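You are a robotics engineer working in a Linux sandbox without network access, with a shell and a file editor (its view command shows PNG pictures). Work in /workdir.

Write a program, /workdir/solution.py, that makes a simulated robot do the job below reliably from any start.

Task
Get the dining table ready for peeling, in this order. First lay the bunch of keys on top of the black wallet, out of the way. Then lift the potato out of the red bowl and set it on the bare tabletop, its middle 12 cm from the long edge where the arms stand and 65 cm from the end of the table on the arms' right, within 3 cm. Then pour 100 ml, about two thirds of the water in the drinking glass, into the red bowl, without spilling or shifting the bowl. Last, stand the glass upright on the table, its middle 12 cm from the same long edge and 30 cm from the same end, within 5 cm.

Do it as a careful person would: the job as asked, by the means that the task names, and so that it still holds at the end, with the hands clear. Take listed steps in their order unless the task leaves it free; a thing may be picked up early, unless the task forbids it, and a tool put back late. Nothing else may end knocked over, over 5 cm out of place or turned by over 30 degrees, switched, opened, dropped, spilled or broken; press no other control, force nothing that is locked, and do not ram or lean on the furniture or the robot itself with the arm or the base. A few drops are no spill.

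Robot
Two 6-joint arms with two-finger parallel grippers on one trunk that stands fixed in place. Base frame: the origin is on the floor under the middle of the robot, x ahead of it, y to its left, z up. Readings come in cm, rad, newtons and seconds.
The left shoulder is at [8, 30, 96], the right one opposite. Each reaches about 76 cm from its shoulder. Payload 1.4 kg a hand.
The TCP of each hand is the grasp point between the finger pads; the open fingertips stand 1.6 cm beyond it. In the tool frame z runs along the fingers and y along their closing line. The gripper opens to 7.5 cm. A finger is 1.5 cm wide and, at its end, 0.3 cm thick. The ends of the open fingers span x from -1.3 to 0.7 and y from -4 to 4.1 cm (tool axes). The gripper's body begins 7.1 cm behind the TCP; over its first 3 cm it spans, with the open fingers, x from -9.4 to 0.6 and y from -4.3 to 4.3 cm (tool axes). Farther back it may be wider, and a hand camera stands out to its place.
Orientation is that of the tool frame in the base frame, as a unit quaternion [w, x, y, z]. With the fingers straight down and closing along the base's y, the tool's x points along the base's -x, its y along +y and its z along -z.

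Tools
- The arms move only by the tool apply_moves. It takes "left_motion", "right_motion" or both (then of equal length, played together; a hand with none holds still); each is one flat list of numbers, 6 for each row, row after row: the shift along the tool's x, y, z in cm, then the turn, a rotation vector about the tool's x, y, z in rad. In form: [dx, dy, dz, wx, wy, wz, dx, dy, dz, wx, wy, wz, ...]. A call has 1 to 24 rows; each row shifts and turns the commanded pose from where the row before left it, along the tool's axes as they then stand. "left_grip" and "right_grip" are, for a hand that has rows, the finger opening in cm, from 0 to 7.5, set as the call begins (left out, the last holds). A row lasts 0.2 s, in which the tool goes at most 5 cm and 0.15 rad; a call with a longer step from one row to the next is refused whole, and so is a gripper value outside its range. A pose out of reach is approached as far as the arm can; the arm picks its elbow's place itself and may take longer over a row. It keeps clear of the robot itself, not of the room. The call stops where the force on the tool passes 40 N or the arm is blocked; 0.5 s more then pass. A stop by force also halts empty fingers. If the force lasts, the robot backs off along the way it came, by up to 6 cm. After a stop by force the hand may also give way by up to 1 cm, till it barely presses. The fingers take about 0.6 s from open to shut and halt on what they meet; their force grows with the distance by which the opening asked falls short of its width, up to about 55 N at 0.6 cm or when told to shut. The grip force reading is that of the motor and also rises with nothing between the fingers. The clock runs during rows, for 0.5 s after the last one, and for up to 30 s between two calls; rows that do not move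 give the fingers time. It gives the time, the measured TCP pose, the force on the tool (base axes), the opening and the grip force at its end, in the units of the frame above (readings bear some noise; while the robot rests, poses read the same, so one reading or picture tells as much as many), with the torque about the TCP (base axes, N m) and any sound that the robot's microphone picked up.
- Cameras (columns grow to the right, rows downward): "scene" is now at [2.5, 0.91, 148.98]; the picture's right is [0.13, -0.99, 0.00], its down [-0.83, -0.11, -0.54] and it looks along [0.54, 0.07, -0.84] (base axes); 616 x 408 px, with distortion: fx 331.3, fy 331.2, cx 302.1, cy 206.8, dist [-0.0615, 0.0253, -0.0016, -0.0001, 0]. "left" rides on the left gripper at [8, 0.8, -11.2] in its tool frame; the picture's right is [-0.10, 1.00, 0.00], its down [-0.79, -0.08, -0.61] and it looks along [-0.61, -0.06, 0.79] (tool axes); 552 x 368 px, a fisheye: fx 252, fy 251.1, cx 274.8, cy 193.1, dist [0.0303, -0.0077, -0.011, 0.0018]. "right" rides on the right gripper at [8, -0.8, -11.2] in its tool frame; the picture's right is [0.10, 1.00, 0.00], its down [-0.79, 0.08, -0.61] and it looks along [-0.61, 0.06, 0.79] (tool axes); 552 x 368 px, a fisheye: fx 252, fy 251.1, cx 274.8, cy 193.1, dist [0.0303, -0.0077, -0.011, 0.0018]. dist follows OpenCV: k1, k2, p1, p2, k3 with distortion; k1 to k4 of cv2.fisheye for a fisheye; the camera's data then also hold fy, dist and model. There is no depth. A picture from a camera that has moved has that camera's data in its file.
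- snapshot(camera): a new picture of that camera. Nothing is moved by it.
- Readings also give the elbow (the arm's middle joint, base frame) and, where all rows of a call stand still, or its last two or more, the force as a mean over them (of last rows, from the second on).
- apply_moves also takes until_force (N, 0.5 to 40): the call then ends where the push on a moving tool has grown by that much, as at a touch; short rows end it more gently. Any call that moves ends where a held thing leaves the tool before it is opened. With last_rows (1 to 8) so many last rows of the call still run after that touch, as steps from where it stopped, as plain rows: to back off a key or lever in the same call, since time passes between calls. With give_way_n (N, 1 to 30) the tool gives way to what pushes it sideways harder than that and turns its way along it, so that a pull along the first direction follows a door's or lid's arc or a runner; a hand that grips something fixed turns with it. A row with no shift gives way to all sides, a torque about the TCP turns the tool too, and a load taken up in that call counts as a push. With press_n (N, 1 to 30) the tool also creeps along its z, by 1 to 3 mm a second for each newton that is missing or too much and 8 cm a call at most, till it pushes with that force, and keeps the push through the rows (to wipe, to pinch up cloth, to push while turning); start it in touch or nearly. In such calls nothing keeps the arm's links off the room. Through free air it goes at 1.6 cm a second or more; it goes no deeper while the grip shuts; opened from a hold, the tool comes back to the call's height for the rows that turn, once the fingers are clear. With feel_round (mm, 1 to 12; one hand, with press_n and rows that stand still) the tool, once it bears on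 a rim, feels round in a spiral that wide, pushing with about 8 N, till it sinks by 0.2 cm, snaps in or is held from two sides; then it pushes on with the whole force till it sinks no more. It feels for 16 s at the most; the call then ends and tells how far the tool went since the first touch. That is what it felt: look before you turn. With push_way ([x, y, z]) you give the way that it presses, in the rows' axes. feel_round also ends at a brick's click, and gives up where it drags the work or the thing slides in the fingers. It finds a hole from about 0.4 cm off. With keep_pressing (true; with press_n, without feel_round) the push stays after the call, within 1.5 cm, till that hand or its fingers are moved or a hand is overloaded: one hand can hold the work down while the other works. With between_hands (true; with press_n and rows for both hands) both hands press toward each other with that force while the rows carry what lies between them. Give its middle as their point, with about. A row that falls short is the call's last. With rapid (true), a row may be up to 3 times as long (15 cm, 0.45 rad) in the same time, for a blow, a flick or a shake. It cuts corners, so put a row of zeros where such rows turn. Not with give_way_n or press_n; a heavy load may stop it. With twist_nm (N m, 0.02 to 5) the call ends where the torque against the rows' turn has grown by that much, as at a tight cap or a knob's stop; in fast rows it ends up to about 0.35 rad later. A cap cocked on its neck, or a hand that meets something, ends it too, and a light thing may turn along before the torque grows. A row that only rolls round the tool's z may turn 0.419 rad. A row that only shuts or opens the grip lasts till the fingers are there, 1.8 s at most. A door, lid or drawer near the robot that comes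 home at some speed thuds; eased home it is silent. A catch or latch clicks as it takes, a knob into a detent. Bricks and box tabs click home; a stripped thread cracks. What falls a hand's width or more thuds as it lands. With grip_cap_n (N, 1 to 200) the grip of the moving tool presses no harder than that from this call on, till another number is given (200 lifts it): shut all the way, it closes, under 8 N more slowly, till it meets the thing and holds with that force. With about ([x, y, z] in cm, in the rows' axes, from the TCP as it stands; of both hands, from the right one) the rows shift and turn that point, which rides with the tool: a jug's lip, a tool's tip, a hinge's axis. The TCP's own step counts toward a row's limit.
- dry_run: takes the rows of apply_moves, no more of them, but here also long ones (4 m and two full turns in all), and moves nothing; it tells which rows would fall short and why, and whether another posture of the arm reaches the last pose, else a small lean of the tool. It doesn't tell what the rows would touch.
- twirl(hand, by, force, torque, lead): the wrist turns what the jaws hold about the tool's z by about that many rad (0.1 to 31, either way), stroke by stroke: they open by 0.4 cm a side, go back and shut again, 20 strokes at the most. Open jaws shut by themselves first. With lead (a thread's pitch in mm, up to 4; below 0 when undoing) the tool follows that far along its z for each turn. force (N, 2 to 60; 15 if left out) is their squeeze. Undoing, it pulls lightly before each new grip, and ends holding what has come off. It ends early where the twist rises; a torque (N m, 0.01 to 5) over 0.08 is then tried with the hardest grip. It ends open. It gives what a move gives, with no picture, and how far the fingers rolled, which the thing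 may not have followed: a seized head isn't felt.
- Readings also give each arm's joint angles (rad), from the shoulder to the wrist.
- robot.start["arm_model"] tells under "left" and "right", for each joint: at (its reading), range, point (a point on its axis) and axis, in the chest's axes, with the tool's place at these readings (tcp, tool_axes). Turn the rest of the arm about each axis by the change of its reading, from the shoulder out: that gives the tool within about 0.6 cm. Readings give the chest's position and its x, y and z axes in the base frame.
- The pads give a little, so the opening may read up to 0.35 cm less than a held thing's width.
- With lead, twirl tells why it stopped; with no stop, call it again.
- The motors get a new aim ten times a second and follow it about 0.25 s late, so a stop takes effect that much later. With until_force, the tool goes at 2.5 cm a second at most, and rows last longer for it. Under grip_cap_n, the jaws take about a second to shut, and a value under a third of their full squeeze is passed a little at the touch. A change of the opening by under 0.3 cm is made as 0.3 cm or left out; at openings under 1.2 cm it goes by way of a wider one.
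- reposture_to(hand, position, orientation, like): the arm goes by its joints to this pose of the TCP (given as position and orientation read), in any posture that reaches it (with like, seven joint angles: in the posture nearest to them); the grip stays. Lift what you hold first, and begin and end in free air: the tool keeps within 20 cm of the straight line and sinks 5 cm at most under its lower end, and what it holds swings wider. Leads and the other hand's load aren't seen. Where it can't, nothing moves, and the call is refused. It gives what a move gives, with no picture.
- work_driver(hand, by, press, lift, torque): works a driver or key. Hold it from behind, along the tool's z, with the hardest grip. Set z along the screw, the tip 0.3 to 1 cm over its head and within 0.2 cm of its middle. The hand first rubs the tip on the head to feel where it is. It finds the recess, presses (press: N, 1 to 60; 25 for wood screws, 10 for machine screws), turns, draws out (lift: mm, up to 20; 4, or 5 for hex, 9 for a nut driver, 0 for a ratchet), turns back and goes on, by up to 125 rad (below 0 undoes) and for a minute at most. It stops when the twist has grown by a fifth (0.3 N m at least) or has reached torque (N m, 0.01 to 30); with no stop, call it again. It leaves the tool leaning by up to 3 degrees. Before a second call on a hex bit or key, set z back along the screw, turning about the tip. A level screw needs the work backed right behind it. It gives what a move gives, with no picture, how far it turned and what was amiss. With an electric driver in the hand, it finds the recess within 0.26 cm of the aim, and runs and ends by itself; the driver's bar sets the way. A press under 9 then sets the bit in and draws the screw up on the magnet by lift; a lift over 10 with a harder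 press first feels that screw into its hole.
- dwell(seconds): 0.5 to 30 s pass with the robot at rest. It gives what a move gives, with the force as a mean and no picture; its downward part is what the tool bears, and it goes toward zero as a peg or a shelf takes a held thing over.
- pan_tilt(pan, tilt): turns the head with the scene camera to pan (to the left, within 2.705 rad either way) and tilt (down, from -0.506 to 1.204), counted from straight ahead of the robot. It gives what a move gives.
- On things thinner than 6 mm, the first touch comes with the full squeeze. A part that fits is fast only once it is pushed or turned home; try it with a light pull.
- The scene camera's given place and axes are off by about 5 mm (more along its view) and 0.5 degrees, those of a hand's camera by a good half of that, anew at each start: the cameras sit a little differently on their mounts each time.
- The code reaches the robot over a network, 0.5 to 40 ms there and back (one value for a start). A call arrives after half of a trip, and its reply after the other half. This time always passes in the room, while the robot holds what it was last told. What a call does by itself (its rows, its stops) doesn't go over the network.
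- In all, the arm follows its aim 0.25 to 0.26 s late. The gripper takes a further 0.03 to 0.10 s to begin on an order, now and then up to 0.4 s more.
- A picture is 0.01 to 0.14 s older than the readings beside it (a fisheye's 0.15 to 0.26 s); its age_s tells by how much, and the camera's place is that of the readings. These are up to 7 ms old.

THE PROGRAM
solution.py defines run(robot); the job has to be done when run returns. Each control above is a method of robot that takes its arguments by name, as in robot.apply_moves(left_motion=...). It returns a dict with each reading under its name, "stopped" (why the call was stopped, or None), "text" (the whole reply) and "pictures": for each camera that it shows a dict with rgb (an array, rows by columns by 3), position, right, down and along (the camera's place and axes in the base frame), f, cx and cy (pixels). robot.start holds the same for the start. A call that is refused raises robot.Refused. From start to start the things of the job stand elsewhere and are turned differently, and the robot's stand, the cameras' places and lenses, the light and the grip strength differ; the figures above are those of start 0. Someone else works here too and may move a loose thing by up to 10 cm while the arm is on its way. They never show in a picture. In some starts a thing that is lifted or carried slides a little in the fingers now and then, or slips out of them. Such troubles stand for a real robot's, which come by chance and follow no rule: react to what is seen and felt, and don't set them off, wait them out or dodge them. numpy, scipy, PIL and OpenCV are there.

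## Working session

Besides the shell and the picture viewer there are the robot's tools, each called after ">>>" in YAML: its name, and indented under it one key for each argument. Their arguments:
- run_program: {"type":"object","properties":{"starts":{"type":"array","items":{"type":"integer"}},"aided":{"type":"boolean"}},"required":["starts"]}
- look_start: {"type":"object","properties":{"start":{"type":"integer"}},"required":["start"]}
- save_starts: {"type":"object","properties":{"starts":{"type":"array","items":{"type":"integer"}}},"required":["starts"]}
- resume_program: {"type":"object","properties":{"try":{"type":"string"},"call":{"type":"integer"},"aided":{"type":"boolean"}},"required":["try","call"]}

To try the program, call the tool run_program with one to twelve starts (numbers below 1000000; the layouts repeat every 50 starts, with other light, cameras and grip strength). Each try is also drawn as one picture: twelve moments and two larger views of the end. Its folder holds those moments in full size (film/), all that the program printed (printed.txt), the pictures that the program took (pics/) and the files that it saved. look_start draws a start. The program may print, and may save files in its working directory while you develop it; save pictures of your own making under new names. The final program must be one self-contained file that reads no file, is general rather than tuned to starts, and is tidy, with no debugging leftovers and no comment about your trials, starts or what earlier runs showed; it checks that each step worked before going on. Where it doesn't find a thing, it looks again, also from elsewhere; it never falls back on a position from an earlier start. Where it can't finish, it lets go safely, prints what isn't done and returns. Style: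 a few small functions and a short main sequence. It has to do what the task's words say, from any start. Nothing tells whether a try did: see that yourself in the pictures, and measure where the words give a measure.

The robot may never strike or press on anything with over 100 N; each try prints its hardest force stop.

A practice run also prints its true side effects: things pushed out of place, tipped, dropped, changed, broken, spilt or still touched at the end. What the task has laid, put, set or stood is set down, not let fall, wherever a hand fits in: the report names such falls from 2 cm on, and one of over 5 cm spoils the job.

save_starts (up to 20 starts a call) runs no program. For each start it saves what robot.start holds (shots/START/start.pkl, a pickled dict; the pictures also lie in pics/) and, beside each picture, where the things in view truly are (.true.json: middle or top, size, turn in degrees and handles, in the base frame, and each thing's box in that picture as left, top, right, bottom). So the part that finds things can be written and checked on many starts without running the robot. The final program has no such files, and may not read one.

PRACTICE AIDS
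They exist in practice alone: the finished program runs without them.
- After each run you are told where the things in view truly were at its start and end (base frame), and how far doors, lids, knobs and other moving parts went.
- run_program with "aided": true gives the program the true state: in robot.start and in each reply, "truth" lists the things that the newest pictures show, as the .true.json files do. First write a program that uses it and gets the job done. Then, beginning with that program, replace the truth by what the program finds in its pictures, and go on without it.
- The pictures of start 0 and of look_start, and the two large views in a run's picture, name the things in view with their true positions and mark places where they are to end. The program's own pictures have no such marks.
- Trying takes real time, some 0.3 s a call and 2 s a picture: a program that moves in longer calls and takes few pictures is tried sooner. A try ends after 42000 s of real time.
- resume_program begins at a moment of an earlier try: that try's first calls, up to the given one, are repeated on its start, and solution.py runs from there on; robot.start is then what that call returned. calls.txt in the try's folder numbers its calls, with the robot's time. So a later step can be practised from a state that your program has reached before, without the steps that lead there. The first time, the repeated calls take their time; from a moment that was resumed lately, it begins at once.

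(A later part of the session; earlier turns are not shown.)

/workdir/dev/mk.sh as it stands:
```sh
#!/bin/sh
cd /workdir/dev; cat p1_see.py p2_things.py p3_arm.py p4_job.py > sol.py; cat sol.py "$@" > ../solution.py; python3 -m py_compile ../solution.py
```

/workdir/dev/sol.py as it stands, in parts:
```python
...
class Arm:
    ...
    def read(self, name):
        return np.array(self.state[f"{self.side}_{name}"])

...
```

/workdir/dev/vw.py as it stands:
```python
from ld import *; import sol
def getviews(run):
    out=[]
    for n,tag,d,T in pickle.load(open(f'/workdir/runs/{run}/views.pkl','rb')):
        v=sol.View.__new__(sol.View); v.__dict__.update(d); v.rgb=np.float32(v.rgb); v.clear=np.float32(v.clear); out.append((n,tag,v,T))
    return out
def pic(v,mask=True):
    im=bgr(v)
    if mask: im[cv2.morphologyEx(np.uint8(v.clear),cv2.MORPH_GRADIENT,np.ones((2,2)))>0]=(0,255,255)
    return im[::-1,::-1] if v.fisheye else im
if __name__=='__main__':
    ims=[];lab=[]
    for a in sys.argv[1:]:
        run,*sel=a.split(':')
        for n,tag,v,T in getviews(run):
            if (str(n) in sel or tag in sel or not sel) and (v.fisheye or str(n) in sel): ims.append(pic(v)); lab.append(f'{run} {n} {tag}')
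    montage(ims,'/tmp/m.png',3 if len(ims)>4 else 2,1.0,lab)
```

>>> run_program:
  starts: [200,201,202,203,204,205,206,207,208,209,210,211]
  aided: true

```text
start 200: the program ran to its end; ended at 230 s after 141 calls; force stops 0; side effects: none; picture: runs/044_start200/film.png
truly, at the start (base frame, cm): bunch of keys middle [55.2, 14.4, 79.3], turned 88.0 degrees; wallet middle [69.0, 33.9, 79.9], turned -4.0 degrees; potato middle [66.0, -13.0, 81.7], turned 180.0 degrees; dining table top [92.0, 10.0, 79.0], turned -180.0 degrees; glass middle [68.0, -39.2, 84.5], turned -62.0 degrees; bowl middle [66.0, -13.0, 82.0], turned -180.0 degrees
truly, at the end (base frame, cm): bunch of keys middle [70.1, 34.3, 81.1], turned 116.0 degrees; wallet middle [69.0, 34.0, 79.9], turned -4.0 degrees; potato middle [63.8, 5.2, 81.2], turned -144.0 degrees; dining table top [92.0, 10.0, 79.0], turned -180.0 degrees; glass middle [64.3, -30.2, 84.5], turned -55.0 degrees; bowl middle [66.0, -13.0, 82.0], turned 180.0 degrees
16 table [ 0.42  0.32 -0.64] 0.41
19   head potato q 0.89 [ 1.35  0.21  0.01 -2.27] at [ 67.35 -12.79]
29   hand keys q 0.82 [-0.04 -0.32  0.54  4.12] at [55.16 14.08]
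35 took keys left tcp-truth [-0.4  -1.3   1.31] then [ 0.36 -0.13  0.11] w 4.35 pitch 41 delta 106
40   hand wallet q 0.61 [ 0.48  0.19 -0.22 -5.09] at [69.48 34.09]
47 set down at [69.89 33.06 82.52]
53   head potato q 0.89 [ 1.32  0.21  0.01 -4.46] at [ 67.32 -12.79]
63   hand bowl q 0.85 [-0.05  0.15 -0.04 -1.05] at [ 65.95 -12.85]
67 took potato right tcp-truth [0.12 0.11 0.66] then [ 0.01  0.02 -0.23] w 5.57 pitch 43 delta 184
77 set down at [63.35  5.28 81.64]
87   hand glass q 0.70 [ 0.09  0.13 -0.05 68.51] at [ 68.09 -39.07]
87   level 7.35 q 0.76 ml 151.3
90   hand glass q 0.67 [-0.13 -0.02 -0.06 60.85] at [ 67.87 -39.22]
96 took glass right tcp-truth [ 0.01 -0.03  0.07] then [ 0.06  0.15 -0.04] w 6.18 pitch 26 delta 306
101   held slide [-0.04 -0.17  0.06] q 0.45 tilt 1.1 1 err [-0.06  0.02  0.28]
104   head bowl q 0.92 [0.65 0.09 0.03 9.51] at [ 66.65 -12.91]
110   held slide [-0.08 -0.1   0.02] q 0.41 tilt 1.1 2 err [-0.13  0.4   0.11]
110   head bowl q 0.92 [ 0.68  0.08  0.04 -0.36] at [ 66.68 -12.92]
110 path [0.27 1.1 ] elbow 1.01 foot [ 5.03 -0.    2.31]
122   held slide [-0.06 -0.14  0.07] q 0.42 tilt 0.5 1 err [-0.05  0.03 -0.01]
131 set down at [ 63.59 -29.72  84.53]
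136   hand glass q 0.67 [-0.21 -0.05 -0.02 53.43] at [ 64.09 -30.25]
136   level 3.13 q 0.48 ml 49.0
141   head bowl q 0.88 [ 0.23  0.16  0.09 11.13] at [ 66.23 -12.84]
The table is ready.
calls 141 cpu 33

start 201: the program ran to its end; ended at 274 s after 157 calls; force stops 0; side effects: none; picture: runs/044_start201/film.png
truly, at the start (base frame, cm): bunch of keys middle [65.5, 7.4, 79.3], turned 179.0 degrees; wallet middle [51.3, 37.5, 79.9], turned 40.0 degrees; potato middle [61.0, -13.0, 81.7], turned 180.0 degrees; dining table top [87.0, 10.0, 79.0], turned -180.0 degrees; glass middle [53.1, -31.7, 84.5], turned 25.0 degrees; bowl middle [61.0, -13.0, 82.0], turned -180.0 degrees; charging plug middle [79.8, 30.4, 79.4], turned -108.0 degrees
truly, at the end (base frame, cm): bunch of keys middle [52.4, 37.7, 81.1], turned -103.0 degrees; wallet middle [51.3, 37.5, 79.9], turned 40.0 degrees; potato middle [58.8, 5.3, 81.2], turned -144.0 degrees; dining table top [87.0, 10.0, 79.0], turned -180.0 degrees; glass middle [59.3, -29.6, 84.5], turned 25.0 degrees; bowl middle [61.0, -13.0, 82.0], turned 180.0 degrees
16 table [ 0.36  0.46 -0.33] 0.37
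29   hand keys q 0.81 [ 0.02 -0.07  0.51  0.4 ] at [65.52  7.33]
35 took keys left tcp-truth [ 0.83 -0.01  1.45] then [ 0.23 -0.06 -0.03] w 4.29 pitch 41 delta 200
   [call 36 stopped: stopped in row 5 (left hand): the held thing left the tool; the commanded pose is now the measured one ]
Trouble: the hand does not hold the keys
50   hand keys q 0.64 [-0.07  0.06  0.48  0.08] at [64.83  8.36]
56 took keys left tcp-truth [0.86 0.37 1.21] then [ 0.08 -0.09  0.03] w 4.36 pitch 37 delta 243
62   hand wallet q 0.70 [ 0.1   0.13 -0.05  1.68] at [51.4  37.63]
69 set down at [51.54 38.66 82.34]
84   hand bowl q 0.84 [-0.11  0.21  0.   -0.26] at [ 60.89 -12.79]
89 took potato right tcp-truth [0.31 0.33 0.55] then [-0.01 -0.01 -0.02] w 5.58 pitch 44 delta 182
99 set down at [58.7   5.69 81.73]
105   head bowl q 0.88 [0.46 0.3  0.05 4.72] at [ 61.46 -12.7 ]
109   hand glass q 0.61 [ -0.11   0.03   0.02 -29.67] at [ 52.99 -31.67]
109   level 7.27 q 0.74 ml 149.2
112   hand glass q 0.61 [ -0.22  -0.17  -0.03 -23.71] at [ 52.88 -31.87]
117 took glass right tcp-truth [-0.14 -0.23 -0.05] then [ 0.03  0.19 -0.15] w 5.84 pitch 26 delta 27
121   held slide [-0.17 -0.11 -0.07] q 0.40 tilt 1.1 2 err [-0.21 -0.03  0.11]
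124   head bowl q 0.89 [0.47 0.31 0.04 4.85] at [ 61.47 -12.69]
130   held slide [ 0.27 -0.09 -0.16] q 0.39 tilt 0.3 1 err [ 0.17  0.24 -0.11]
130   head bowl q 0.89 [ 0.47  0.24  0.04 -6.2 ] at [ 61.47 -12.76]
130 path [0.3 1.1] elbow 1.28 foot [ 4.79 -0.    2.28]
141   held slide [ 0.34 -0.01 -0.15] q 0.44 tilt 0.2 1 err [ 0.22 -0.06 -0.15]
149 set down at [ 58.46 -29.57  84.3 ]
152   hand glass q 0.63 [ -0.19  -0.01  -0.02 -21.91] at [ 59.11 -29.61]
152   level 3.14 q 0.48 ml 49.1
157   head bowl q 0.83 [-0.07  0.34  0.09  5.92] at [ 60.93 -12.66]
The table is ready.
calls 157 cpu 41

start 202: the program ran to its end; ended at 229 s after 140 calls; force stops 0; side effects: none; picture: runs/044_start202/film.png
truly, at the start (base frame, cm): bunch of keys middle [67.7, 23.8, 79.3], turned 73.0 degrees; wallet middle [54.6, 31.0, 79.9], turned 49.0 degrees; potato middle [61.0, -13.0, 81.7], turned 180.0 degrees; dining table top [87.0, 10.0, 79.0], turned -180.0 degrees; glass middle [63.7, -35.4, 84.5], turned 107.0 degrees; bowl middle [61.0, -13.0, 82.0], turned -180.0 degrees; charging plug middle [79.8, 30.4, 79.4], turned -108.0 degrees
truly, at the end (base frame, cm): bunch of keys middle [55.8, 30.7, 81.1], turned 67.0 degrees; wallet middle [54.6, 31.0, 79.9], turned 49.0 degrees; potato middle [58.5, 4.9, 81.2], turned -145.0 degrees; dining table top [87.0, 10.0, 79.0], turned -180.0 degrees; glass middle [59.2, -30.3, 84.5], turned 113.0 degrees; bowl middle [61.0, -13.0, 82.0], turned 180.0 degrees
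16 table [ 0.21 -0.28 -1.18] 0.38
19   head potato q 0.89 [ 1.1  -0.52  0.01 -0.41] at [ 62.1  -13.52]
29   hand keys q 0.81 [-0.01  0.07  0.54  0.6 ] at [67.69 23.87]
35 took keys left tcp-truth [-0.73 -1.16  1.43] then [ 0.08  0.11 -0.03] w 4.3 pitch 40 delta 57
40   hand wallet q 0.70 [ 0.75 -0.15 -0.21  0.05] at [55.35 30.85]
47 set down at [54.65 29.77 82.5 ]
62   hand bowl q 0.81 [-0.01  0.16  0.16  1.13] at [ 60.99 -12.84]
68 took potato right tcp-truth [0.53 0.43 0.7 ] then [-0.27 -0.16 -0.38] w 5.59 pitch 43 delta 181
78 set down at [58.44  4.85 81.52]
88   hand glass q 0.64 [ 0.31  0.01 -0.2  74.18] at [ 64.01 -35.39]
88   level 7.35 q 0.73 ml 151.4
91   hand glass q 0.61 [ 0.01  0.04 -0.1  63.11] at [ 63.71 -35.36]
96 took glass right tcp-truth [0.32 0.05 0.03] then [-0.06 -0.15 -0.23] w 5.82 pitch 27 delta 112
101   held slide [ 0.19 -0.02 -0.14] q 0.50 tilt 0.3 1 err [ 0.25 -0.09  0.04]
104   head bowl q 0.92 [ 0.28 -0.53  0.03 -1.31] at [ 61.28 -13.53]
110   held slide [ 0.21  0.04 -0.04] q 0.44 tilt 0.8 1 err [ 0.27  0.18 -0.02]
110   head bowl q 0.92 [ 0.28 -0.52  0.03  6.04] at [ 61.28 -13.52]
110 path [0.29 1.1 ] elbow 1.35 foot [4.85 0.   2.15]
121   held slide [ 0.24  0.03 -0.06] q 0.47 tilt 0.5 0 err [ 0.26 -0.14 -0.08]
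130 set down at [ 58.48 -30.29  84.3 ]
135   hand glass q 0.62 [-0.15  0.03 -0.08 64.02] at [ 59.05 -30.27]
135   level 3.37 q 0.66 ml 54.3
140   head bowl q 0.86 [-0.21 -0.35  0.11  5.14] at [ 60.79 -13.35]
The table is ready.
calls 140 cpu 35

start 203: the program ran to its end; ended at 228 s after 136 calls; force stops 0; side effects: none; picture: runs/044_start203/film.png
truly, at the start (base frame, cm): bunch of keys middle [67.5, 13.4, 79.3], turned -12.0 degrees; wallet middle [64.9, 35.5, 79.9], turned -107.0 degrees; potato middle [61.0, -18.0, 81.7], turned 180.0 degrees; dining table top [87.0, 5.0, 79.0], turned -180.0 degrees; glass middle [62.7, -44.4, 84.5], turned -46.0 degrees; bowl middle [61.0, -18.0, 82.0], turned -180.0 degrees; charging plug middle [79.8, 25.4, 79.4], turned -108.0 degrees
truly, at the end (base frame, cm): bunch of keys middle [65.2, 35.4, 81.1], turned 30.0 degrees; wallet middle [64.9, 35.5, 79.9], turned -107.0 degrees; potato middle [58.4, -0.1, 81.2], turned -145.0 degrees; dining table top [87.0, 5.0, 79.0], turned -180.0 degrees; glass middle [58.6, -35.0, 84.5], turned -30.0 degrees; bowl middle [61.0, -18.0, 82.0], turned 180.0 degrees
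16 table [0.05 0.04 0.13] 0.38
19   head wallet q 0.72 [-0.11 -0.09 -0.   -0.21] at [64.79 35.41]
29   hand keys q 0.81 [ 0.08 -0.07  0.53 -0.17] at [67.58 13.33]
35 took keys left tcp-truth [-1.58  0.74  1.4 ] then [ 0.2  -0.19  0.01] w 4.31 pitch 41 delta 19
40   hand wallet q 0.70 [-0.23  0.13 -0.03 -1.76] at [64.67 35.63]
47 set down at [63.13 35.26 82.51]
53   head wallet q 0.73 [-0.08 -0.03 -0.   -0.5 ] at [64.82 35.47]
63   hand bowl q 0.85 [  0.2    0.13  -0.14 -12.53] at [ 61.2  -17.87]
67 took potato right tcp-truth [0.51 0.12 0.31] then [-0.03  0.03 -0.18] w 5.57 pitch 44 delta 186
77 set down at [58.3   0.17 81.32]
83   head wallet q 0.72 [-0.1  -0.07  0.   -0.35] at [64.8  35.43]
87   hand glass q 0.67 [ 0.39 -0.01 -0.36 64.49] at [ 63.09 -44.41]
87   level 7.32 q 0.77 ml 150.5
90   hand glass q 0.66 [ 0.37 -0.15 -0.34 51.32] at [ 63.07 -44.55]
95 took glass right tcp-truth [ 0.44  0.07 -0.19] then [-0.01 -0.16 -0.09] w 5.96 pitch 27 delta 328
100   held slide [-0.15  0.05 -0.17] q 0.49 tilt 0.7 1 err [0.44 0.16 0.03]
103   head bowl q 0.89 [-0.06 -0.28  0.03  3.47] at [ 60.94 -18.28]
109   held slide [-0.16  0.04 -0.23] q 0.41 tilt 0.9 1 err [ 0.3   0.23 -0.15]
109   head bowl q 0.89 [-0.07 -0.27  0.04 20.36] at [ 60.93 -18.27]
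109 path [0.21 1.1 ] elbow 1.60 foot [ 4.66 -0.    2.36]
119   held slide [-0.13 -0.01 -0.19] q 0.45 tilt 0.7 1 err [ 0.21 -0.06 -0.18]
128 set down at [ 58.09 -34.98  84.22]
131   hand glass q 0.65 [ 0.32 -0.05 -0.32 25.13] at [ 58.92 -35.05]
131   level 3.49 q 0.75 ml 56.9
136   head bowl q 0.84 [-0.23  0.05  0.08 13.72] at [ 60.77 -17.95]
136   head wallet q 0.73 [-0.1  -0.05  0.   -0.67] at [64.8  35.45]
The table is ready.
calls 136 cpu 35

start 204: the program ran to its end; ended at 224 s after 140 calls; force stops 0; side effects: none; picture: runs/044_start204/film.png
truly, at the start (base frame, cm): bunch of keys middle [49.0, 6.7, 79.3], turned 179.0 degrees; wallet middle [56.0, 26.7, 79.9], turned 17.0 degrees; potato middle [61.0, -18.0, 81.7], turned 180.0 degrees; dining table top [87.0, 5.0, 79.0], turned -180.0 degrees; glass middle [53.8, -43.0, 84.5], turned -154.0 degrees; bowl middle [61.0, -18.0, 82.0], turned -180.0 degrees; charging plug middle [79.8, 25.4, 79.4], turned -108.0 degrees
truly, at the end (base frame, cm): bunch of keys middle [57.1, 26.8, 81.1], turned -160.0 degrees; wallet middle [56.0, 26.7, 79.9], turned 17.0 degrees; potato middle [58.8, 0.8, 81.2], turned -150.0 degrees; dining table top [87.0, 5.0, 79.0], turned -180.0 degrees; glass middle [59.4, -34.3, 84.5], turned -144.0 degrees; bowl middle [61.0, -18.0, 82.0], turned 180.0 degrees
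16 table [0.58 0.79 0.18] 0.38
19   head potato q 0.90 [1.43 0.54 0.01 1.25] at [ 62.43 -17.46]
29   hand keys q 0.81 [0.05 0.02 0.49 1.03] at [49.05  6.72]
35 took keys left tcp-truth [0.67 0.22 1.29] then [ 0.48 -0.3   0.  ] w 4.29 pitch 42 delta 199
40   hand wallet q 0.64 [ 0.2  -0.08 -0.04  1.33] at [56.2  26.62]
47 set down at [57.28 26.83 82.39]
53   head potato q 0.90 [ 1.38  0.55  0.01 -0.12] at [ 62.38 -17.45]
63   hand bowl q 0.85 [-0.05  0.13  0.11  4.87] at [ 60.95 -17.87]
68 took potato right tcp-truth [0.23 0.3  0.79] then [-0.18 -0.04 -0.27] w 5.59 pitch 43 delta 180
78 set down at [58.68  0.83 81.71]
88   hand glass q 0.69 [ -0.17  -0.01   0.1  -18.63] at [ 53.63 -43.01]
88   level 7.29 q 0.78 ml 149.9
91   hand glass q 0.67 [ -0.37  -0.12  -0.01 -25.92] at [ 53.43 -43.12]
96 took glass right tcp-truth [-0.27 -0.15  0.07] then [ 0.02  0.05 -0.12] w 6.31 pitch 27 delta 221
101   held slide [ 0.05 -0.07  0.04] q 0.48 tilt 0.4 0 err [-0.19 -0.02  0.13]
104   head bowl q 0.92 [ 0.59  0.57  0.06 -2.62] at [ 61.59 -17.43]
110   held slide [ 0.08 -0.07  0.07] q 0.42 tilt 1.2 2 err [-0.22  0.18  0.03]
110   head bowl q 0.92 [  0.44   0.52   0.07 -10.92] at [ 61.44 -17.48]
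110 path [0.22 1.1 ] elbow 1.42 foot [ 4.91 -0.    2.38]
121   held slide [ 0.03 -0.07  0.06] q 0.45 tilt 0.3 1 err [-0.27 -0.06  0.11]
130 set down at [ 58.7  -34.26  84.45]
135   hand glass q 0.66 [ -0.26  -0.    -0.01 -41.48] at [ 59.14 -34.3 ]
135   level 3.26 q 0.55 ml 51.8
140   head bowl q 0.89 [ 0.15  0.63  0.08 -3.4 ] at [ 61.15 -17.37]
The table is ready.
calls 140 cpu 34

start 205: the program ran to its end; ended at 228 s after 137 calls; force stops 0; side effects: none; picture: runs/044_start205/film.png
truly, at the start (base frame, cm): bunch of keys middle [66.0, 9.8, 79.3], turned -77.0 degrees; wallet middle [53.2, 14.8, 79.9], turned -107.0 degrees; potato middle [61.0, -18.0, 81.7], turned 180.0 degrees; dining table top [87.0, 5.0, 79.0], turned -180.0 degrees; glass middle [57.0, -40.4, 84.5], turned 1.0 degrees; bowl middle [61.0, -18.0, 82.0], turned -180.0 degrees; charging plug middle [79.8, 25.4, 79.4], turned -108.0 degrees
truly, at the end (base frame, cm): bunch of keys middle [54.1, 14.0, 81.1], turned -124.0 degrees; wallet middle [53.2, 14.9, 79.9], turned -107.0 degrees; potato middle [58.9, 0.0, 81.2], turned -153.0 degrees; dining table top [87.0, 5.0, 79.0], turned -180.0 degrees; glass middle [59.3, -35.1, 84.5], turned 10.0 degrees; bowl middle [61.0, -18.0, 82.0], turned 180.0 degrees
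16 table [ 0.43 -0.15 -0.68] 0.35
19   head potato q 0.86 [ 1.44 -0.4   0.01  2.17] at [ 62.44 -18.4 ]
19   head wallet q 0.73 [ 0.29 -0.32 -0.02  0.07] at [53.49 14.48]
29   hand keys q 0.88 [ 0.1  -0.1   0.51  2.09] at [66.1  9.7]
35 took keys left tcp-truth [-0.38  0.62  1.42] then [ 0.4  -0.01  0.04] w 4.43 pitch 41 delta 257
40   hand wallet q 0.62 [ 0.56 -0.16 -0.12  0.19] at [53.76 14.64]
47 set down at [54.19 15.19 82.56]
53   head potato q 0.86 [ 1.45 -0.35  0.01  1.63] at [ 62.45 -18.35]
53   head wallet q 0.73 [ 0.31 -0.37 -0.    0.48] at [53.51 14.53]
63   hand bowl q 0.76 [ 0.13 -0.04  0.02  0.01] at [ 61.13 -18.04]
67 took potato right tcp-truth [0.52 0.1  0.55] then [-0.01  0.05 -0.01] w 5.57 pitch 44 delta 178
77 set down at [58.77  0.03 81.74]
83   head wallet q 0.72 [ 0.31 -0.36  0.    0.32] at [53.51 14.54]
87   hand glass q 0.65 [-0.16 -0.15 -0.07  3.94] at [ 56.84 -40.55]
87   level 7.32 q 0.76 ml 150.5
90   hand glass q 0.63 [-0.26  0.06 -0.11 -1.72] at [ 56.74 -40.34]
95 took glass right tcp-truth [-0.03  0.03 -0.16] then [-0.06  0.02 -0.19] w 6.03 pitch 27 delta 13
100   held slide [-0.46 -0.03  0.07] q 0.41 tilt 0.5 2 err [-0.59  0.11  0.25]
103   head bowl q 0.89 [ 0.42 -0.15  0.06 -0.51] at [ 61.42 -18.15]
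109   held slide [ 0.25 -0.02 -0.1 ] q 0.36 tilt 0.8 1 err [0.12 0.2  0.03]
109   head bowl q 0.89 [ 0.4  -0.16  0.05  1.61] at [ 61.4  -18.16]
109 path [0.21 1.1 ] elbow 1.51 foot [ 4.66 -0.    2.21]
120   held slide [ 0.18 -0.   -0.19] q 0.40 tilt 0.4 1 err [ 0.07 -0.14 -0.08]
129 set down at [ 58.6  -35.16  84.15]
132   hand glass q 0.64 [-0.21 -0.11 -0.13 -8.41] at [ 59.09 -35.21]
132   level 3.53 q 0.65 ml 58.0
137   head bowl q 0.86 [ 0.25 -0.13  0.08 10.27] at [ 61.25 -18.13]
137   head wallet q 0.72 [ 0.32 -0.37 -0.   -0.23] at [53.52 14.53]
The table is ready.
calls 137 cpu 35

start 206: the program ran to its end; ended at 229 s after 140 calls; force stops 0; side effects: none; picture: runs/044_start206/film.png
truly, at the start (base frame, cm): bunch of keys middle [66.3, 0.8, 79.3], turned 48.0 degrees; wallet middle [55.9, 29.2, 79.9], turned -180.0 degrees; potato middle [61.0, -23.0, 81.7], turned 180.0 degrees; dining table top [87.0, 0.0, 79.0], turned -180.0 degrees; glass middle [55.9, -53.3, 84.5], turned -144.0 degrees; bowl middle [61.0, -23.0, 82.0], turned -180.0 degrees; charging plug middle [79.8, 20.4, 79.4], turned -108.0 degrees
truly, at the end (base frame, cm): bunch of keys middle [57.3, 29.5, 81.1], turned 65.0 degrees; wallet middle [55.9, 29.2, 79.9], turned -180.0 degrees; potato middle [59.4, -4.4, 81.2], turned -153.0 degrees; dining table top [87.0, 0.0, 79.0], turned -180.0 degrees; glass middle [59.6, -39.7, 84.5], turned -125.0 degrees; bowl middle [61.0, -23.0, 82.0], turned 180.0 degrees
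16 table [1.01 0.29 0.22] 0.36
19   head potato q 0.86 [ 1.99 -0.24 -0.   -0.59] at [ 62.99 -23.24]
29   hand keys q 0.81 [-0.14 -0.67  0.54  2.26] at [66.16  0.13]
35 took keys left tcp-truth [-1.34 -1.27  1.3 ] then [ 0.17 -0.13  0.03] w 4.33 pitch 41 delta 66
40   hand wallet q 0.65 [ 0.76  0.15 -0.22  1.2 ] at [56.66 29.35]
47 set down at [55.89 28.34 82.43]
53   head potato q 0.86 [ 1.96 -0.22  0.01 -1.31] at [ 62.96 -23.22]
63   hand bowl q 0.85 [-0.01 -0.13  0.06  0.86] at [ 60.99 -23.13]
68 took potato right tcp-truth [ 0.15 -0.2   0.75] then [-0.13 -0.02 -0.36] w 5.58 pitch 43 delta 181
78 set down at [59.04 -4.7  81.58]
88   hand glass q 0.67 [  0.38  -0.21  -0.11 -29.96] at [ 56.28 -53.51]
88   level 7.35 q 0.79 ml 151.2
91   hand glass q 0.67 [  0.18  -0.28  -0.07 -35.11] at [ 56.08 -53.58]
96 took glass right tcp-truth [ 0.15 -0.28 -0.26] then [ 0.06 -0.04 -0.05] w 5.83 pitch 26 delta 241
101   held slide [-0.13  0.1   0.05] q 0.48 tilt 0.4 2 err [0.33 0.07 0.22]
104   head bowl q 0.89 [ 0.97 -0.16  0.06  0.75] at [ 61.97 -23.16]
110   held slide [-0.19  0.08  0.1 ] q 0.40 tilt 1.5 0 err [0.18 0.19 0.02]
110   head bowl q 0.89 [ 1.01 -0.08  0.07 -0.09] at [ 62.01 -23.08]
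110 path [0.12 1.1 ] elbow 1.56 foot [4.66 0.   2.29]
121   held slide [-0.09  0.09  0.06] q 0.47 tilt 0.8 1 err [ 0.05 -0.04 -0.05]
130 set down at [ 59.06 -39.7   84.19]
135   hand glass q 0.67 [  0.2    0.07  -0.27 -54.56] at [ 59.8  -39.63]
135   level 3.57 q 0.72 ml 58.8
140   head bowl q 0.85 [0.74 0.13 0.06 7.03] at [ 61.74 -22.87]
The table is ready.
calls 140 cpu 33

start 207: the program ran to its end; ended at 334 s after 210 calls; force stops 0; side effects: none; picture: runs/044_start207/film.png
truly, at the start (base frame, cm): bunch of keys middle [51.8, 5.6, 79.3], turned -17.0 degrees; wallet middle [53.4, 24.4, 79.9], turned 139.0 degrees; potato middle [61.0, -18.0, 81.7], turned 180.0 degrees; dining table top [87.0, 5.0, 79.0], turned -180.0 degrees; glass middle [60.4, -51.1, 84.5], turned 86.0 degrees; bowl middle [61.0, -18.0, 82.0], turned -180.0 degrees; charging plug middle [79.8, 25.4, 79.4], turned -108.0 degrees
truly, at the end (base frame, cm): bunch of keys middle [54.5, 24.6, 81.1], turned 57.0 degrees; wallet middle [53.4, 24.4, 79.9], turned 139.0 degrees; potato middle [58.9, -0.2, 81.2], turned -149.0 degrees; dining table top [87.0, 5.0, 79.0], turned -180.0 degrees; glass middle [59.8, -35.3, 84.5], turned 107.0 degrees; bowl middle [61.0, -18.0, 82.0], turned 180.0 degrees
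ded pose is now the measured one ]
Trouble: the hand does not hold the keys
47   head potato q 0.88 [ 1.27  0.07  0.01 -2.77] at [ 62.27 -17.93]
52   hand keys q 0.49 [0.3  0.01 0.51 4.08] at [51.4   5.11]
60 took keys left tcp-truth [-0.83  0.6   1.47] then [-0.21  0.01 -0.19] w 4.33 pitch 40 delta 55
65   hand wallet q 0.67 [ 0.46  0.   -0.15 -0.25] at [53.86 24.4 ]
73 set down at [52.85 23.85 82.38]
79   head potato q 0.88 [ 1.32  0.09  0.01 -0.92] at [ 62.32 -17.91]
89   hand bowl q 0.85 [ 0.11  0.14  0.   -3.23] at [ 61.11 -17.86]
93 took potato right tcp-truth [0.23 0.1  0.55] then [0.23 0.14 0.02] w 5.59 pitch 44 delta 181
104 set down at [58.85  0.24 81.77]
110   head bowl q 0.91 [ 0.66 -0.1   0.02  0.65] at [ 61.66 -18.1 ]
114   hand glass q 0.65 [  0.16  -0.25  -0.05 -86.85] at [ 60.56 -51.35]
114   level 7.30 q 0.79 ml 149.9
117   hand glass q 0.68 [  0.08  -0.21  -0.13 -75.08] at [ 60.48 -51.31]
123 took glass right tcp-truth [ 0.09 -0.41  0.05] then [-0.03 -0.03 -0.12] w 5.85 pitch 26 delta 107
128   held slide [-0.31  0.16 -0.01] q 0.48 tilt 0.4 2 err [ 0.1  -0.02  0.02]
131   head bowl q 0.92 [ 0.63 -0.09  0.03  0.04] at [ 61.63 -18.09]
137   held slide [-0.34 -0.26 -2.77] q 0.38 tilt 2.3 5 err [ 0.13  0.32 -0.16]
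137   head bowl q 0.92 [ 0.64 -0.09  0.02  1.21] at [ 61.64 -18.09]
Trouble: the glass has slid too far down in the fingers
142   held slide [0.05 0.08 0.03] q 0.47 tilt 0.2 3 err [ 0.16  0.3  -0.15]
150 set down at [ 58.98 -34.69  87.2 ]
155   head bowl q 0.91 [ 0.64 -0.09  0.02  9.01] at [ 61.64 -18.09]
159   hand glass q 0.68 [-0.04  0.31 -0.19 73.97] at [ 59.06 -35.09]
159   level 7.34 q 0.75 ml 151.2
162   hand glass q 0.66 [-0.03  0.31 -0.21 84.98] at [ 59.07 -35.09]
167 took glass right tcp-truth [-0.07  0.3   0.06] then [-0.02  0.08 -0.11] w 5.83 pitch 27 delta 113
172   held slide [ 0.14 -0.07 -0.31] q 0.48 tilt 0.8 1 err [ 0.12  0.24 -0.15]
175   head bowl q 0.92 [ 0.61 -0.08  0.04  0.69] at [ 61.61 -18.08]
181   held slide [ 0.17  0.04 -0.27] q 0.41 tilt 0.2 0 err [ 0.16  0.08 -0.25]
181   head bowl q 0.92 [ 0.63 -0.09  0.02 -1.8 ] at [ 61.63 -18.09]
181 path [0.21 1.1 ] elbow 1.29 foot [ 4.85 -0.    2.5 ]
191   held slide [ 0.37 -0.03 -0.04] q 0.45 tilt 0.6 2 err [ 0.23  0.07 -0.19]
200 set down at [ 58.49 -34.93  84.45]
205   hand glass q 0.67 [-0.14 -0.04 -0.19 75.42] at [ 59.66 -35.34]
205   level 3.55 q 0.59 ml 58.4
210   head bowl q 0.88 [0.37 0.04 0.09 3.89] at [ 61.37 -17.96]
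The table is ready.
calls 210 cpu 49

start 208: the program ran to its end; ended at 274 s after 161 calls; force stops 0; side effects: none; picture: runs/044_start208/film.png
truly, at the start (base frame, cm): bunch of keys middle [55.9, -3.7, 79.3], turned 180.0 degrees; wallet middle [57.2, 33.2, 79.9], turned 122.0 degrees; potato middle [66.0, -23.0, 81.7], turned 180.0 degrees; dining table top [92.0, 0.0, 79.0], turned -180.0 degrees; glass middle [58.6, -40.4, 84.5], turned 177.0 degrees; bowl middle [66.0, -23.0, 82.0], turned -180.0 degrees
truly, at the end (base frame, cm): bunch of keys middle [57.0, 33.3, 81.1], turned -132.0 degrees; wallet middle [57.2, 33.3, 79.9], turned 122.0 degrees; potato middle [63.4, -5.1, 81.2], turned -154.0 degrees; dining table top [92.0, 0.0, 79.0], turned -180.0 degrees; glass middle [63.9, -40.2, 84.5], turned 179.0 degrees; bowl middle [66.0, -23.0, 82.0], turned -180.0 degrees
16 table [0.14 0.06 0.2 ] 0.39
19   head wallet q 0.72 [ 0.09  0.08 -0.01  0.33] at [57.29 33.28]
29   hand keys q 0.83 [0.06 0.   0.49 0.79] at [55.96 -3.7 ]
35 took keys left tcp-truth [ 0.76 -0.05  1.23] then [ 0.16 -0.1   0.15] w 4.28 pitch 41 delta 198
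   [call 38 stopped: stopped in row 17 (left hand): the held thing left the tool; the commanded pose is now the measured one ]
Trouble: the hand does not hold the keys
47   head wallet q 0.72 [0.08 0.07 0.   0.4 ] at [57.28 33.27]
52   hand keys q 0.87 [-0.19 -0.08  0.51  1.7 ] at [57.31 20.72]
58 took keys left tcp-truth [1.08 0.46 1.35] then [-0.11 -0.18 -0.21] w 4.44 pitch 40 delta 235
63   hand wallet q 0.75 [-0.05 -0.08 -0.07  1.09] at [57.15 33.12]
71 set down at [57.62 34.23 82.24]
76   head wallet q 0.72 [ 0.12  0.03 -0.01  0.53] at [57.32 33.33]
86   hand bowl q 0.86 [ 0.01 -0.03  0.17  0.28] at [ 66.01 -23.03]
90 took potato right tcp-truth [0.28 0.03 0.61] then [-0.02 -0.06 -0.25] w 5.58 pitch 43 delta 182
100 set down at [63.37 -4.86 81.56]
106   head bowl q 0.91 [ 0.27 -0.17  0.03  1.6 ] at [ 66.27 -23.17]
106   head wallet q 0.72 [ 0.11  0.02 -0.01  0.58] at [57.31 33.32]
110   hand glass q 0.63 [ 0.01 -0.25 -0.09  5.26] at [ 58.61 -40.65]
110   level 7.32 q 0.72 ml 150.7
113   hand glass q 0.63 [-0.09  0.01 -0.09  9.25] at [ 58.51 -40.39]
118 took glass right tcp-truth [-0.03 -0.11 -0.27] then [ 0.05 -0.05  0.08] w 6.19 pitch 27 delta 188
123   held slide [0.01 0.07 0.08] q 0.40 tilt 0.4 1 err [0.06 0.07 0.13]
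126   head bowl q 0.91 [ 0.27 -0.18  0.03  1.83] at [ 66.27 -23.18]
132   held slide [-0.02  0.01  0.05] q 0.36 tilt 0.9 2 err [0.01 0.42 0.06]
132   head bowl q 0.91 [ 0.2  -0.2   0.03  1.26] at [ 66.2 -23.2]
132 path [0.11 1.1 ] elbow 1.21 foot [4.82 0.   2.24]
142   held slide [-0.06  0.07  0.1 ] q 0.40 tilt 0.3 1 err [-0.11  0.15  0.03]
151 set down at [ 63.29 -39.95  84.31]
156   hand glass q 0.66 [ 0.1   0.13 -0.21 -2.77] at [ 64.   -40.07]
156   level 3.42 q 0.55 ml 55.5
161   head bowl q 0.88 [-0.19 -0.12  0.06 12.96] at [ 65.81 -23.12]
161   head wallet q 0.72 [ 0.11  0.03 -0.01  0.44] at [57.31 33.33]
The table is ready.
calls 161 cpu 38

start 209: the program ran to its end; ended at 231 s after 140 calls; force stops 0; side effects: none; picture: runs/044_start209/film.png
truly, at the start (base frame, cm): bunch of keys middle [62.6, 18.4, 79.3], turned 169.0 degrees; wallet middle [56.4, 31.8, 79.9], turned 29.0 degrees; potato middle [61.0, -13.0, 81.7], turned 180.0 degrees; dining table top [87.0, 10.0, 79.0], turned -180.0 degrees; glass middle [72.3, -38.8, 84.5], turned -28.0 degrees; bowl middle [61.0, -13.0, 82.0], turned -180.0 degrees; charging plug middle [79.8, 30.4, 79.4], turned -108.0 degrees
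truly, at the end (base frame, cm): bunch of keys middle [56.4, 32.5, 81.1], turned 165.0 degrees; wallet middle [56.4, 31.8, 79.9], turned 29.0 degrees; potato middle [58.3, 5.3, 81.2], turned -145.0 degrees; dining table top [87.0, 10.0, 79.0], turned -180.0 degrees; glass middle [59.0, -29.9, 84.5], turned -20.0 degrees; bowl middle [61.0, -13.0, 82.0], turned 180.0 degrees
16 table [-0.07  0.4   0.72] 0.41
29   hand keys q 0.86 [ 0.14 -0.01  0.52  1.78] at [62.74 18.39]
35 took keys left tcp-truth [ 0.93 -0.    1.4 ] then [0.55 0.04 0.21] w 2.46 pitch 41 delta 185
40   hand wallet q 0.66 [ 0.29 -0.12  0.16  2.91] at [56.69 31.68]
48 set down at [57.95 32.14 82.71]
63   hand bowl q 0.86 [-0.2   0.39  0.19 -3.  ] at [ 60.8  -12.61]
68 took potato right tcp-truth [0.05 0.61 0.66] then [-0.12 -0.13 -0.34] w 5.58 pitch 43 delta 181
78 set down at [58.03  5.48 81.52]
89   hand glass q 0.72 [ 0.14  0.37 -0.08 27.32] at [ 72.44 -38.43]
89   level 7.30 q 0.82 ml 150.0
92   hand glass q 0.72 [-0.07  0.37  0.02 29.05] at [ 72.23 -38.43]
98 took glass right tcp-truth [ 0.02  0.4  -0.24] then [ 0.    0.01 -0.09] w 5.8 pitch 27 delta 339
103   held slide [-0.04 -0.03  0.04] q 0.52 tilt 0.5 1 err [-0.03  0.3   0.39]
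106   head bowl q 0.91 [-0.16  0.11  0.05 -3.74] at [ 60.84 -12.89]
112   held slide [ 0.07  0.04 -0.03] q 0.42 tilt 0.7 1 err [-0.07  0.44  0.03]
112   head bowl q 0.91 [-0.16  0.12  0.05 -5.53] at [ 60.84 -12.88]
112 path [0.3 1.1] elbow 1.47 foot [ 4.65 -0.    2.26]
123   held slide [0.12 0.01 0.04] q 0.44 tilt 0.3 0 err [ 0.04  0.1  -0.04]
132 set down at [ 58.02 -29.61  84.17]
135   hand glass q 0.67 [-0.2   0.22 -0.13 33.94] at [ 58.8  -29.68]
135   level 3.20 q 0.54 ml 50.5
140   head bowl q 0.86 [-0.58  0.27  0.1  -0.92] at [ 60.42 -12.73]
The table is ready.
calls 140 cpu 35

start 210: the program ran to its end; ended at 229 s after 139 calls; force stops 0; side effects: none; picture: runs/044_start210/film.png
truly, at the start (base frame, cm): bunch of keys middle [48.9, 10.3, 79.3], turned 13.0 degrees; wallet middle [64.0, 34.7, 79.9], turned 125.0 degrees; potato middle [61.0, -13.0, 81.7], turned 180.0 degrees; dining table top [87.0, 10.0, 79.0], turned -180.0 degrees; glass middle [66.2, -30.0, 84.5], turned -116.0 degrees; bowl middle [61.0, -13.0, 82.0], turned -180.0 degrees; charging plug middle [79.8, 30.4, 79.4], turned -108.0 degrees
truly, at the end (base frame, cm): bunch of keys middle [64.9, 34.0, 81.1], turned 29.0 degrees; wallet middle [64.0, 34.7, 79.9], turned 125.0 degrees; potato middle [58.4, 4.7, 81.2], turned -144.0 degrees; dining table top [87.0, 10.0, 79.0], turned -180.0 degrees; glass middle [58.7, -30.4, 84.5], turned -115.0 degrees; bowl middle [61.0, -13.0, 82.0], turned 180.0 degrees
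16 table [-0.33 -0.33 -0.21] 0.39
29   hand keys q 0.83 [ 0.29 -0.4   0.52  1.64] at [49.19  9.9 ]
35 took keys left tcp-truth [-1.54 -0.69  1.35] then [ 0.37 -0.27  0.  ] w 4.29 pitch 41 delta 18
40   hand wallet q 0.73 [ 0.28  0.12 -0.05  0.3 ] at [64.28 34.82]
47 set down at [62.93 34.01 82.45]
53   head wallet q 0.72 [-0.39 -0.34  0.01 -0.06] at [63.61 34.36]
63   hand bowl q 0.82 [-0.16  0.31  0.02 12.51] at [ 60.84 -12.69]
68 took potato right tcp-truth [0.11 0.51 0.68] then [-0.22 -0.11 -0.37] w 5.58 pitch 43 delta 183
78 set down at [57.7   4.69 81.5 ]
84   head wallet q 0.72 [-0.38 -0.32 -0.01  0.47] at [63.62 34.38]
88   hand glass q 0.61 [ -0.2   -0.13   0.16 -59.1 ] at [ 66.   -30.13]
88   level 7.24 q 0.70 ml 148.4
91   hand glass q 0.60 [ -0.29   0.27  -0.03 -65.88] at [ 65.91 -29.73]
96 took glass right tcp-truth [-0.08  0.32 -0.19] then [-0.02 -0.   -0.12] w 5.82 pitch 27 delta 244
101   held slide [ 0.22  0.07 -0.16] q 0.41 tilt 1.1 2 err [0.08 0.24 0.03]
104   head bowl q 0.88 [-0.38 -0.6   0.06  4.7 ] at [ 60.62 -13.6 ]
110   held slide [ 0.23  0.04 -0.05] q 0.36 tilt 0.5 1 err [-0.01  0.11 -0.16]
110   head bowl q 0.88 [-0.35 -0.61  0.07 -0.89] at [ 60.65 -13.61]
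110 path [0.29 1.1 ] elbow 1.45 foot [ 4.71 -0.    2.18]
120   held slide [ 0.21  0.06 -0.11] q 0.42 tilt 0.4 1 err [ 0.05  0.05 -0.17]
129 set down at [ 57.85 -30.31  84.19]
134   hand glass q 0.61 [ -0.15  -0.11  -0.02 -65.61] at [ 58.55 -30.51]
134   level 3.42 q 0.51 ml 55.4
139   head bowl q 0.83 [-0.82 -0.35  0.07  1.19] at [ 60.18 -13.35]
139   head wallet q 0.72 [-0.37 -0.31  0.    0.35] at [63.63 34.39]
The table is ready.
calls 139 cpu 35

start 211: the program ran to its end; ended at 233 s after 140 calls; force stops 0; side effects: none; picture: runs/044_start211/film.png
truly, at the start (base frame, cm): bunch of keys middle [63.2, 12.1, 79.3], turned 23.0 degrees; wallet middle [61.0, 36.4, 79.9], turned 109.0 degrees; potato middle [61.0, -13.0, 81.7], turned 180.0 degrees; dining table top [87.0, 10.0, 79.0], turned -180.0 degrees; glass middle [68.1, -40.5, 84.5], turned -55.0 degrees; bowl middle [61.0, -13.0, 82.0], turned -180.0 degrees; charging plug middle [79.8, 30.4, 79.4], turned -108.0 degrees
truly, at the end (base frame, cm): bunch of keys middle [62.1, 36.1, 81.1], turned 31.0 degrees; wallet middle [61.0, 36.5, 79.9], turned 109.0 degrees; potato middle [58.1, 5.4, 81.2], turned -145.0 degrees; dining table top [87.0, 10.0, 79.0], turned -180.0 degrees; glass middle [58.5, -30.2, 84.5], turned -45.0 degrees; bowl middle [61.0, -13.0, 82.0], turned 180.0 degrees
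16 table [-0.18  0.08  0.06] 0.39
19   head wallet q 0.73 [-0.42 -0.07 -0.   -0.49] at [60.58 36.33]
29   hand keys q 0.83 [ 0.15 -0.34  0.53  1.18] at [63.35 11.76]
35 took keys left tcp-truth [-1.5  -0.78  1.3 ] then [ 0.19 -0.    0.  ] w 4.3 pitch 41 delta 21
40   hand wallet q 0.71 [ 0.5   0.07 -0.08  2.04] at [61.5  36.47]
48 set down at [60.07 35.92 82.41]
53   head wallet q 0.71 [-0.26 -0.02  0.   -0.3 ] at [60.74 36.48]
63   hand bowl q 0.80 [-0.07 -0.15  0.04 -1.67] at [ 60.93 -13.15]
68 took potato right tcp-truth [0.18 0.02 0.52] then [-0.35  0.   -0.32] w 5.58 pitch 43 delta 181
78 set down at [57.74  5.01 81.4 ]
84   head wallet q 0.70 [-0.27 -0.02  0.01 -0.28] at [60.73 36.48]
88   hand glass q 0.60 [-0.04  0.07 -0.28 52.43] at [ 68.06 -40.43]
88   level 7.37 q 0.74 ml 151.8
91   hand glass q 0.60 [-0.08  0.19 -0.22 52.98] at [ 68.02 -40.31]
96 took glass right tcp-truth [ 0.14  0.25 -0.1 ] then [ 0.01  0.02 -0.08] w 6.31 pitch 27 delta 314
101   held slide [-0.19 -0.09 -0.05] q 0.41 tilt 0.7 0 err [-0.26  0.27  0.15]
104   head bowl q 0.89 [-0.13 -0.27  0.02  2.6 ] at [ 60.87 -13.27]
110   held slide [-0.22  0.02 -0.11] q 0.40 tilt 0.9 2 err [-0.24  0.26 -0.07]
110   head bowl q 0.90 [-0.16 -0.25  0.04 -5.14] at [ 60.84 -13.25]
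110 path [0.3 1.1] elbow 1.47 foot [ 4.84 -0.    2.2 ]
121   held slide [-0.24 -0.13 -0.08] q 0.40 tilt 0.3 1 err [-0.35 -0.01 -0.16]
130 set down at [ 58.03 -29.91  84.32]
135   hand glass q 0.57 [-0.34 -0.01 -0.24 50.11] at [ 58.16 -30.21]
135   level 3.36 q 0.58 ml 54.0
140   head bowl q 0.84 [-0.46 -0.1   0.14 -3.95] at [ 60.54 -13.1 ]
140   head wallet q 0.71 [-0.24 -0.03  0.01 -0.78] at [60.76 36.47]
The table is ready.
calls 140 cpu 34
```

```bash
cd /workdir/dev; cat pv.py; python3 pv.py 044
```

```text
from vw import *
import glob
ims=[];lab=[]
for a in sys.argv[1:]:
  for d in sorted(glob.glob(f'/workdir/runs/{a}*')):
    run=d.split('/')[-1]; V=getviews(run)
    G=[(n,v) for n,tag,v,T in V if tag=='glass' and v.fisheye]
    if G:
        n,v=G[-1]; ims.append(cv2.resize(pic(v,False)[170:368,40:400],None,fx=1.5,fy=1.5,interpolation=cv2.INTER_CUBIC)); lab.append(f'{run} {n}')
montage(ims,'/tmp/m.png',3,1.0,lab)
```

View /tmp/m.png

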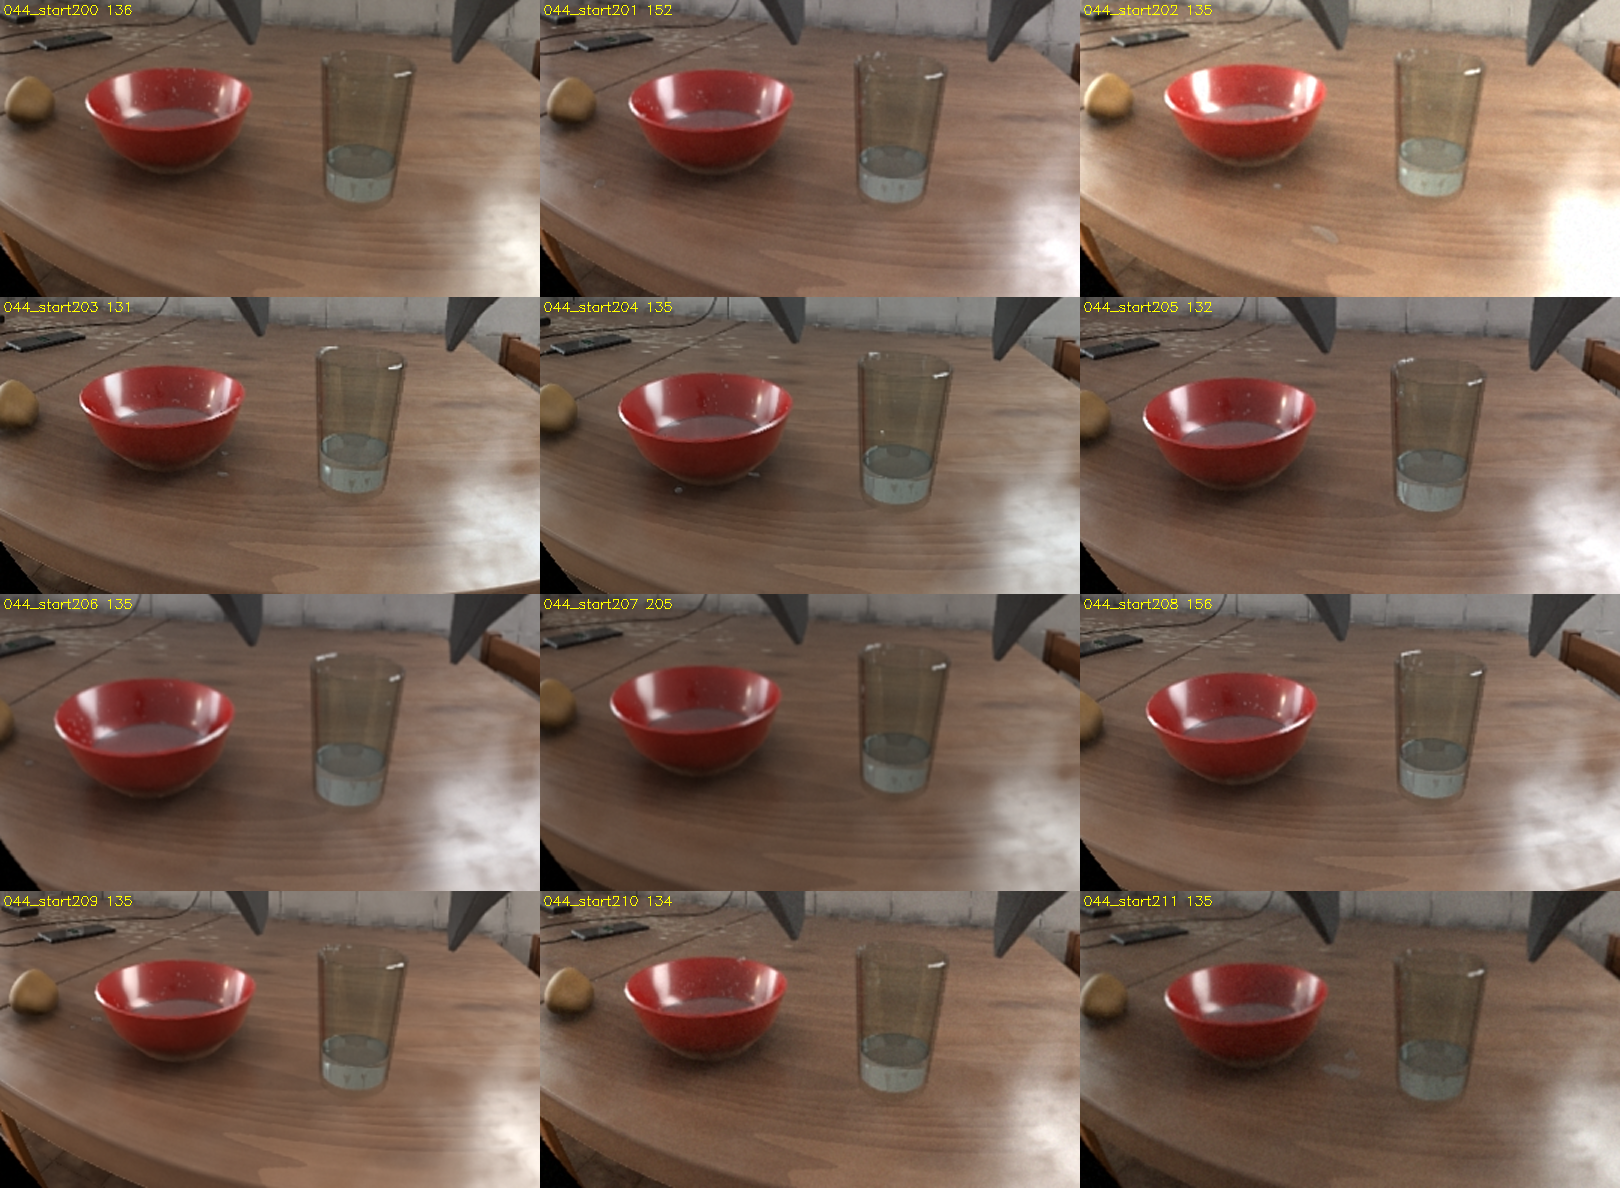

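```bash
cd /workdir/dev; ./mk.sh; cat x3.py x4.py; awk 'length>120{print FILENAME": "FNR": "length}' p[1-4]_*.py; python3 -m pyflakes sol.py 2>&1 | head; python3 - <<'E'
import ast,re
s=open('sol.py').read(); t=ast.parse(s)
names=[n.name for n in ast.walk(t) if isinstance(n,(ast.FunctionDef,ast.ClassDef))]+[x.id for n in t.body if isinstance(n,ast.Assign) for tg in n.targets for x in ast.walk(tg) if isinstance(x,ast.Name)]
print([n for n in names if len(re.findall(r'\b'+n+r'\b',s))<2])
print(len(s.split('\n')), sorted([(n.end_lineno-n.lineno+1,n.name) for n in ast.walk(t) if isinstance(n,ast.FunctionDef)])[-12:])
print([n.name for n in ast.walk(t) if isinstance(n,ast.FunctionDef) and not ast.get_docstring(n) and n.end_lineno-n.lineno>5])
E
```

```text
# dev only: shift the believed place of each thing once, as if it had been moved after the head's look
_survey=Scene.survey; SHIFTED=set()
def survey(s,needed):
    lost=_survey(s,needed); rng=np.random.default_rng(int(1000*abs(s.poses[KEYS][0]))%9973)
    def shift(*things):
        if things[0] in SHIFTED: return
        SHIFTED.add(things[0])
        for _ in range(200):
            d=circle(rng.uniform(7,10),rng.uniform(0,6.3),0)[:2]; p=s.poses[things[0]][:2]+d
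            if s.corner[0]+4<p[0]<72 and all(norm(p-q[:2])>t.radius+things[0].radius+1 for t,q in s.poses.items() if t not in things): break
        for t in things: s.poses[t]=s.poses[t]+np.r_[d,0,0]
        print(N(),'SHIFT',things[0].name,d)
    if not keys_are_laid(s): shift(KEYS); shift(WALLET)
    elif not potato_is_set(s): shift(BOWL,POTATO)
    elif not water_is_poured(s): shift(GLASS); SHIFTED.discard(BOWL) if 'b2' not in SHIFTED else 0; SHIFTED.add('b2'); shift(BOWL)
    return lost
Scene.survey=survey

# dev only: the head never finds the glass, nor at first the keys or the wallet
_find=Scene.find; COUNT=[0]
def find(s,view,thing,*a,**k):
    if not view.fisheye and (thing is GLASS or thing in (KEYS,WALLET) and N()<200 and not s.left.sightings[4:]): return False
    return _find(s,view,thing,*a,**k)
Scene.find=find
p3_arm.py: 15: 124
p3_arm.py: 16: 125
p3_arm.py: 162: 121
python3.13: No module named pyflakes
[]
1224 [(13, 'vessel'), (14, 'look'), (14, 'travel'), (15, 'choose'), (15, 'pour'), (16, 'find_table'), (16, 'likeness'), (16, 'line_sharpness'), (16, 'project'), (16, 'survey'), (17, 'run'), (25, 'move_potato')]
['egg', 'lay_keys', 'pour_and_stand', 'run', '__init__', 'project', '__init__', 'outline', '__init__']
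```

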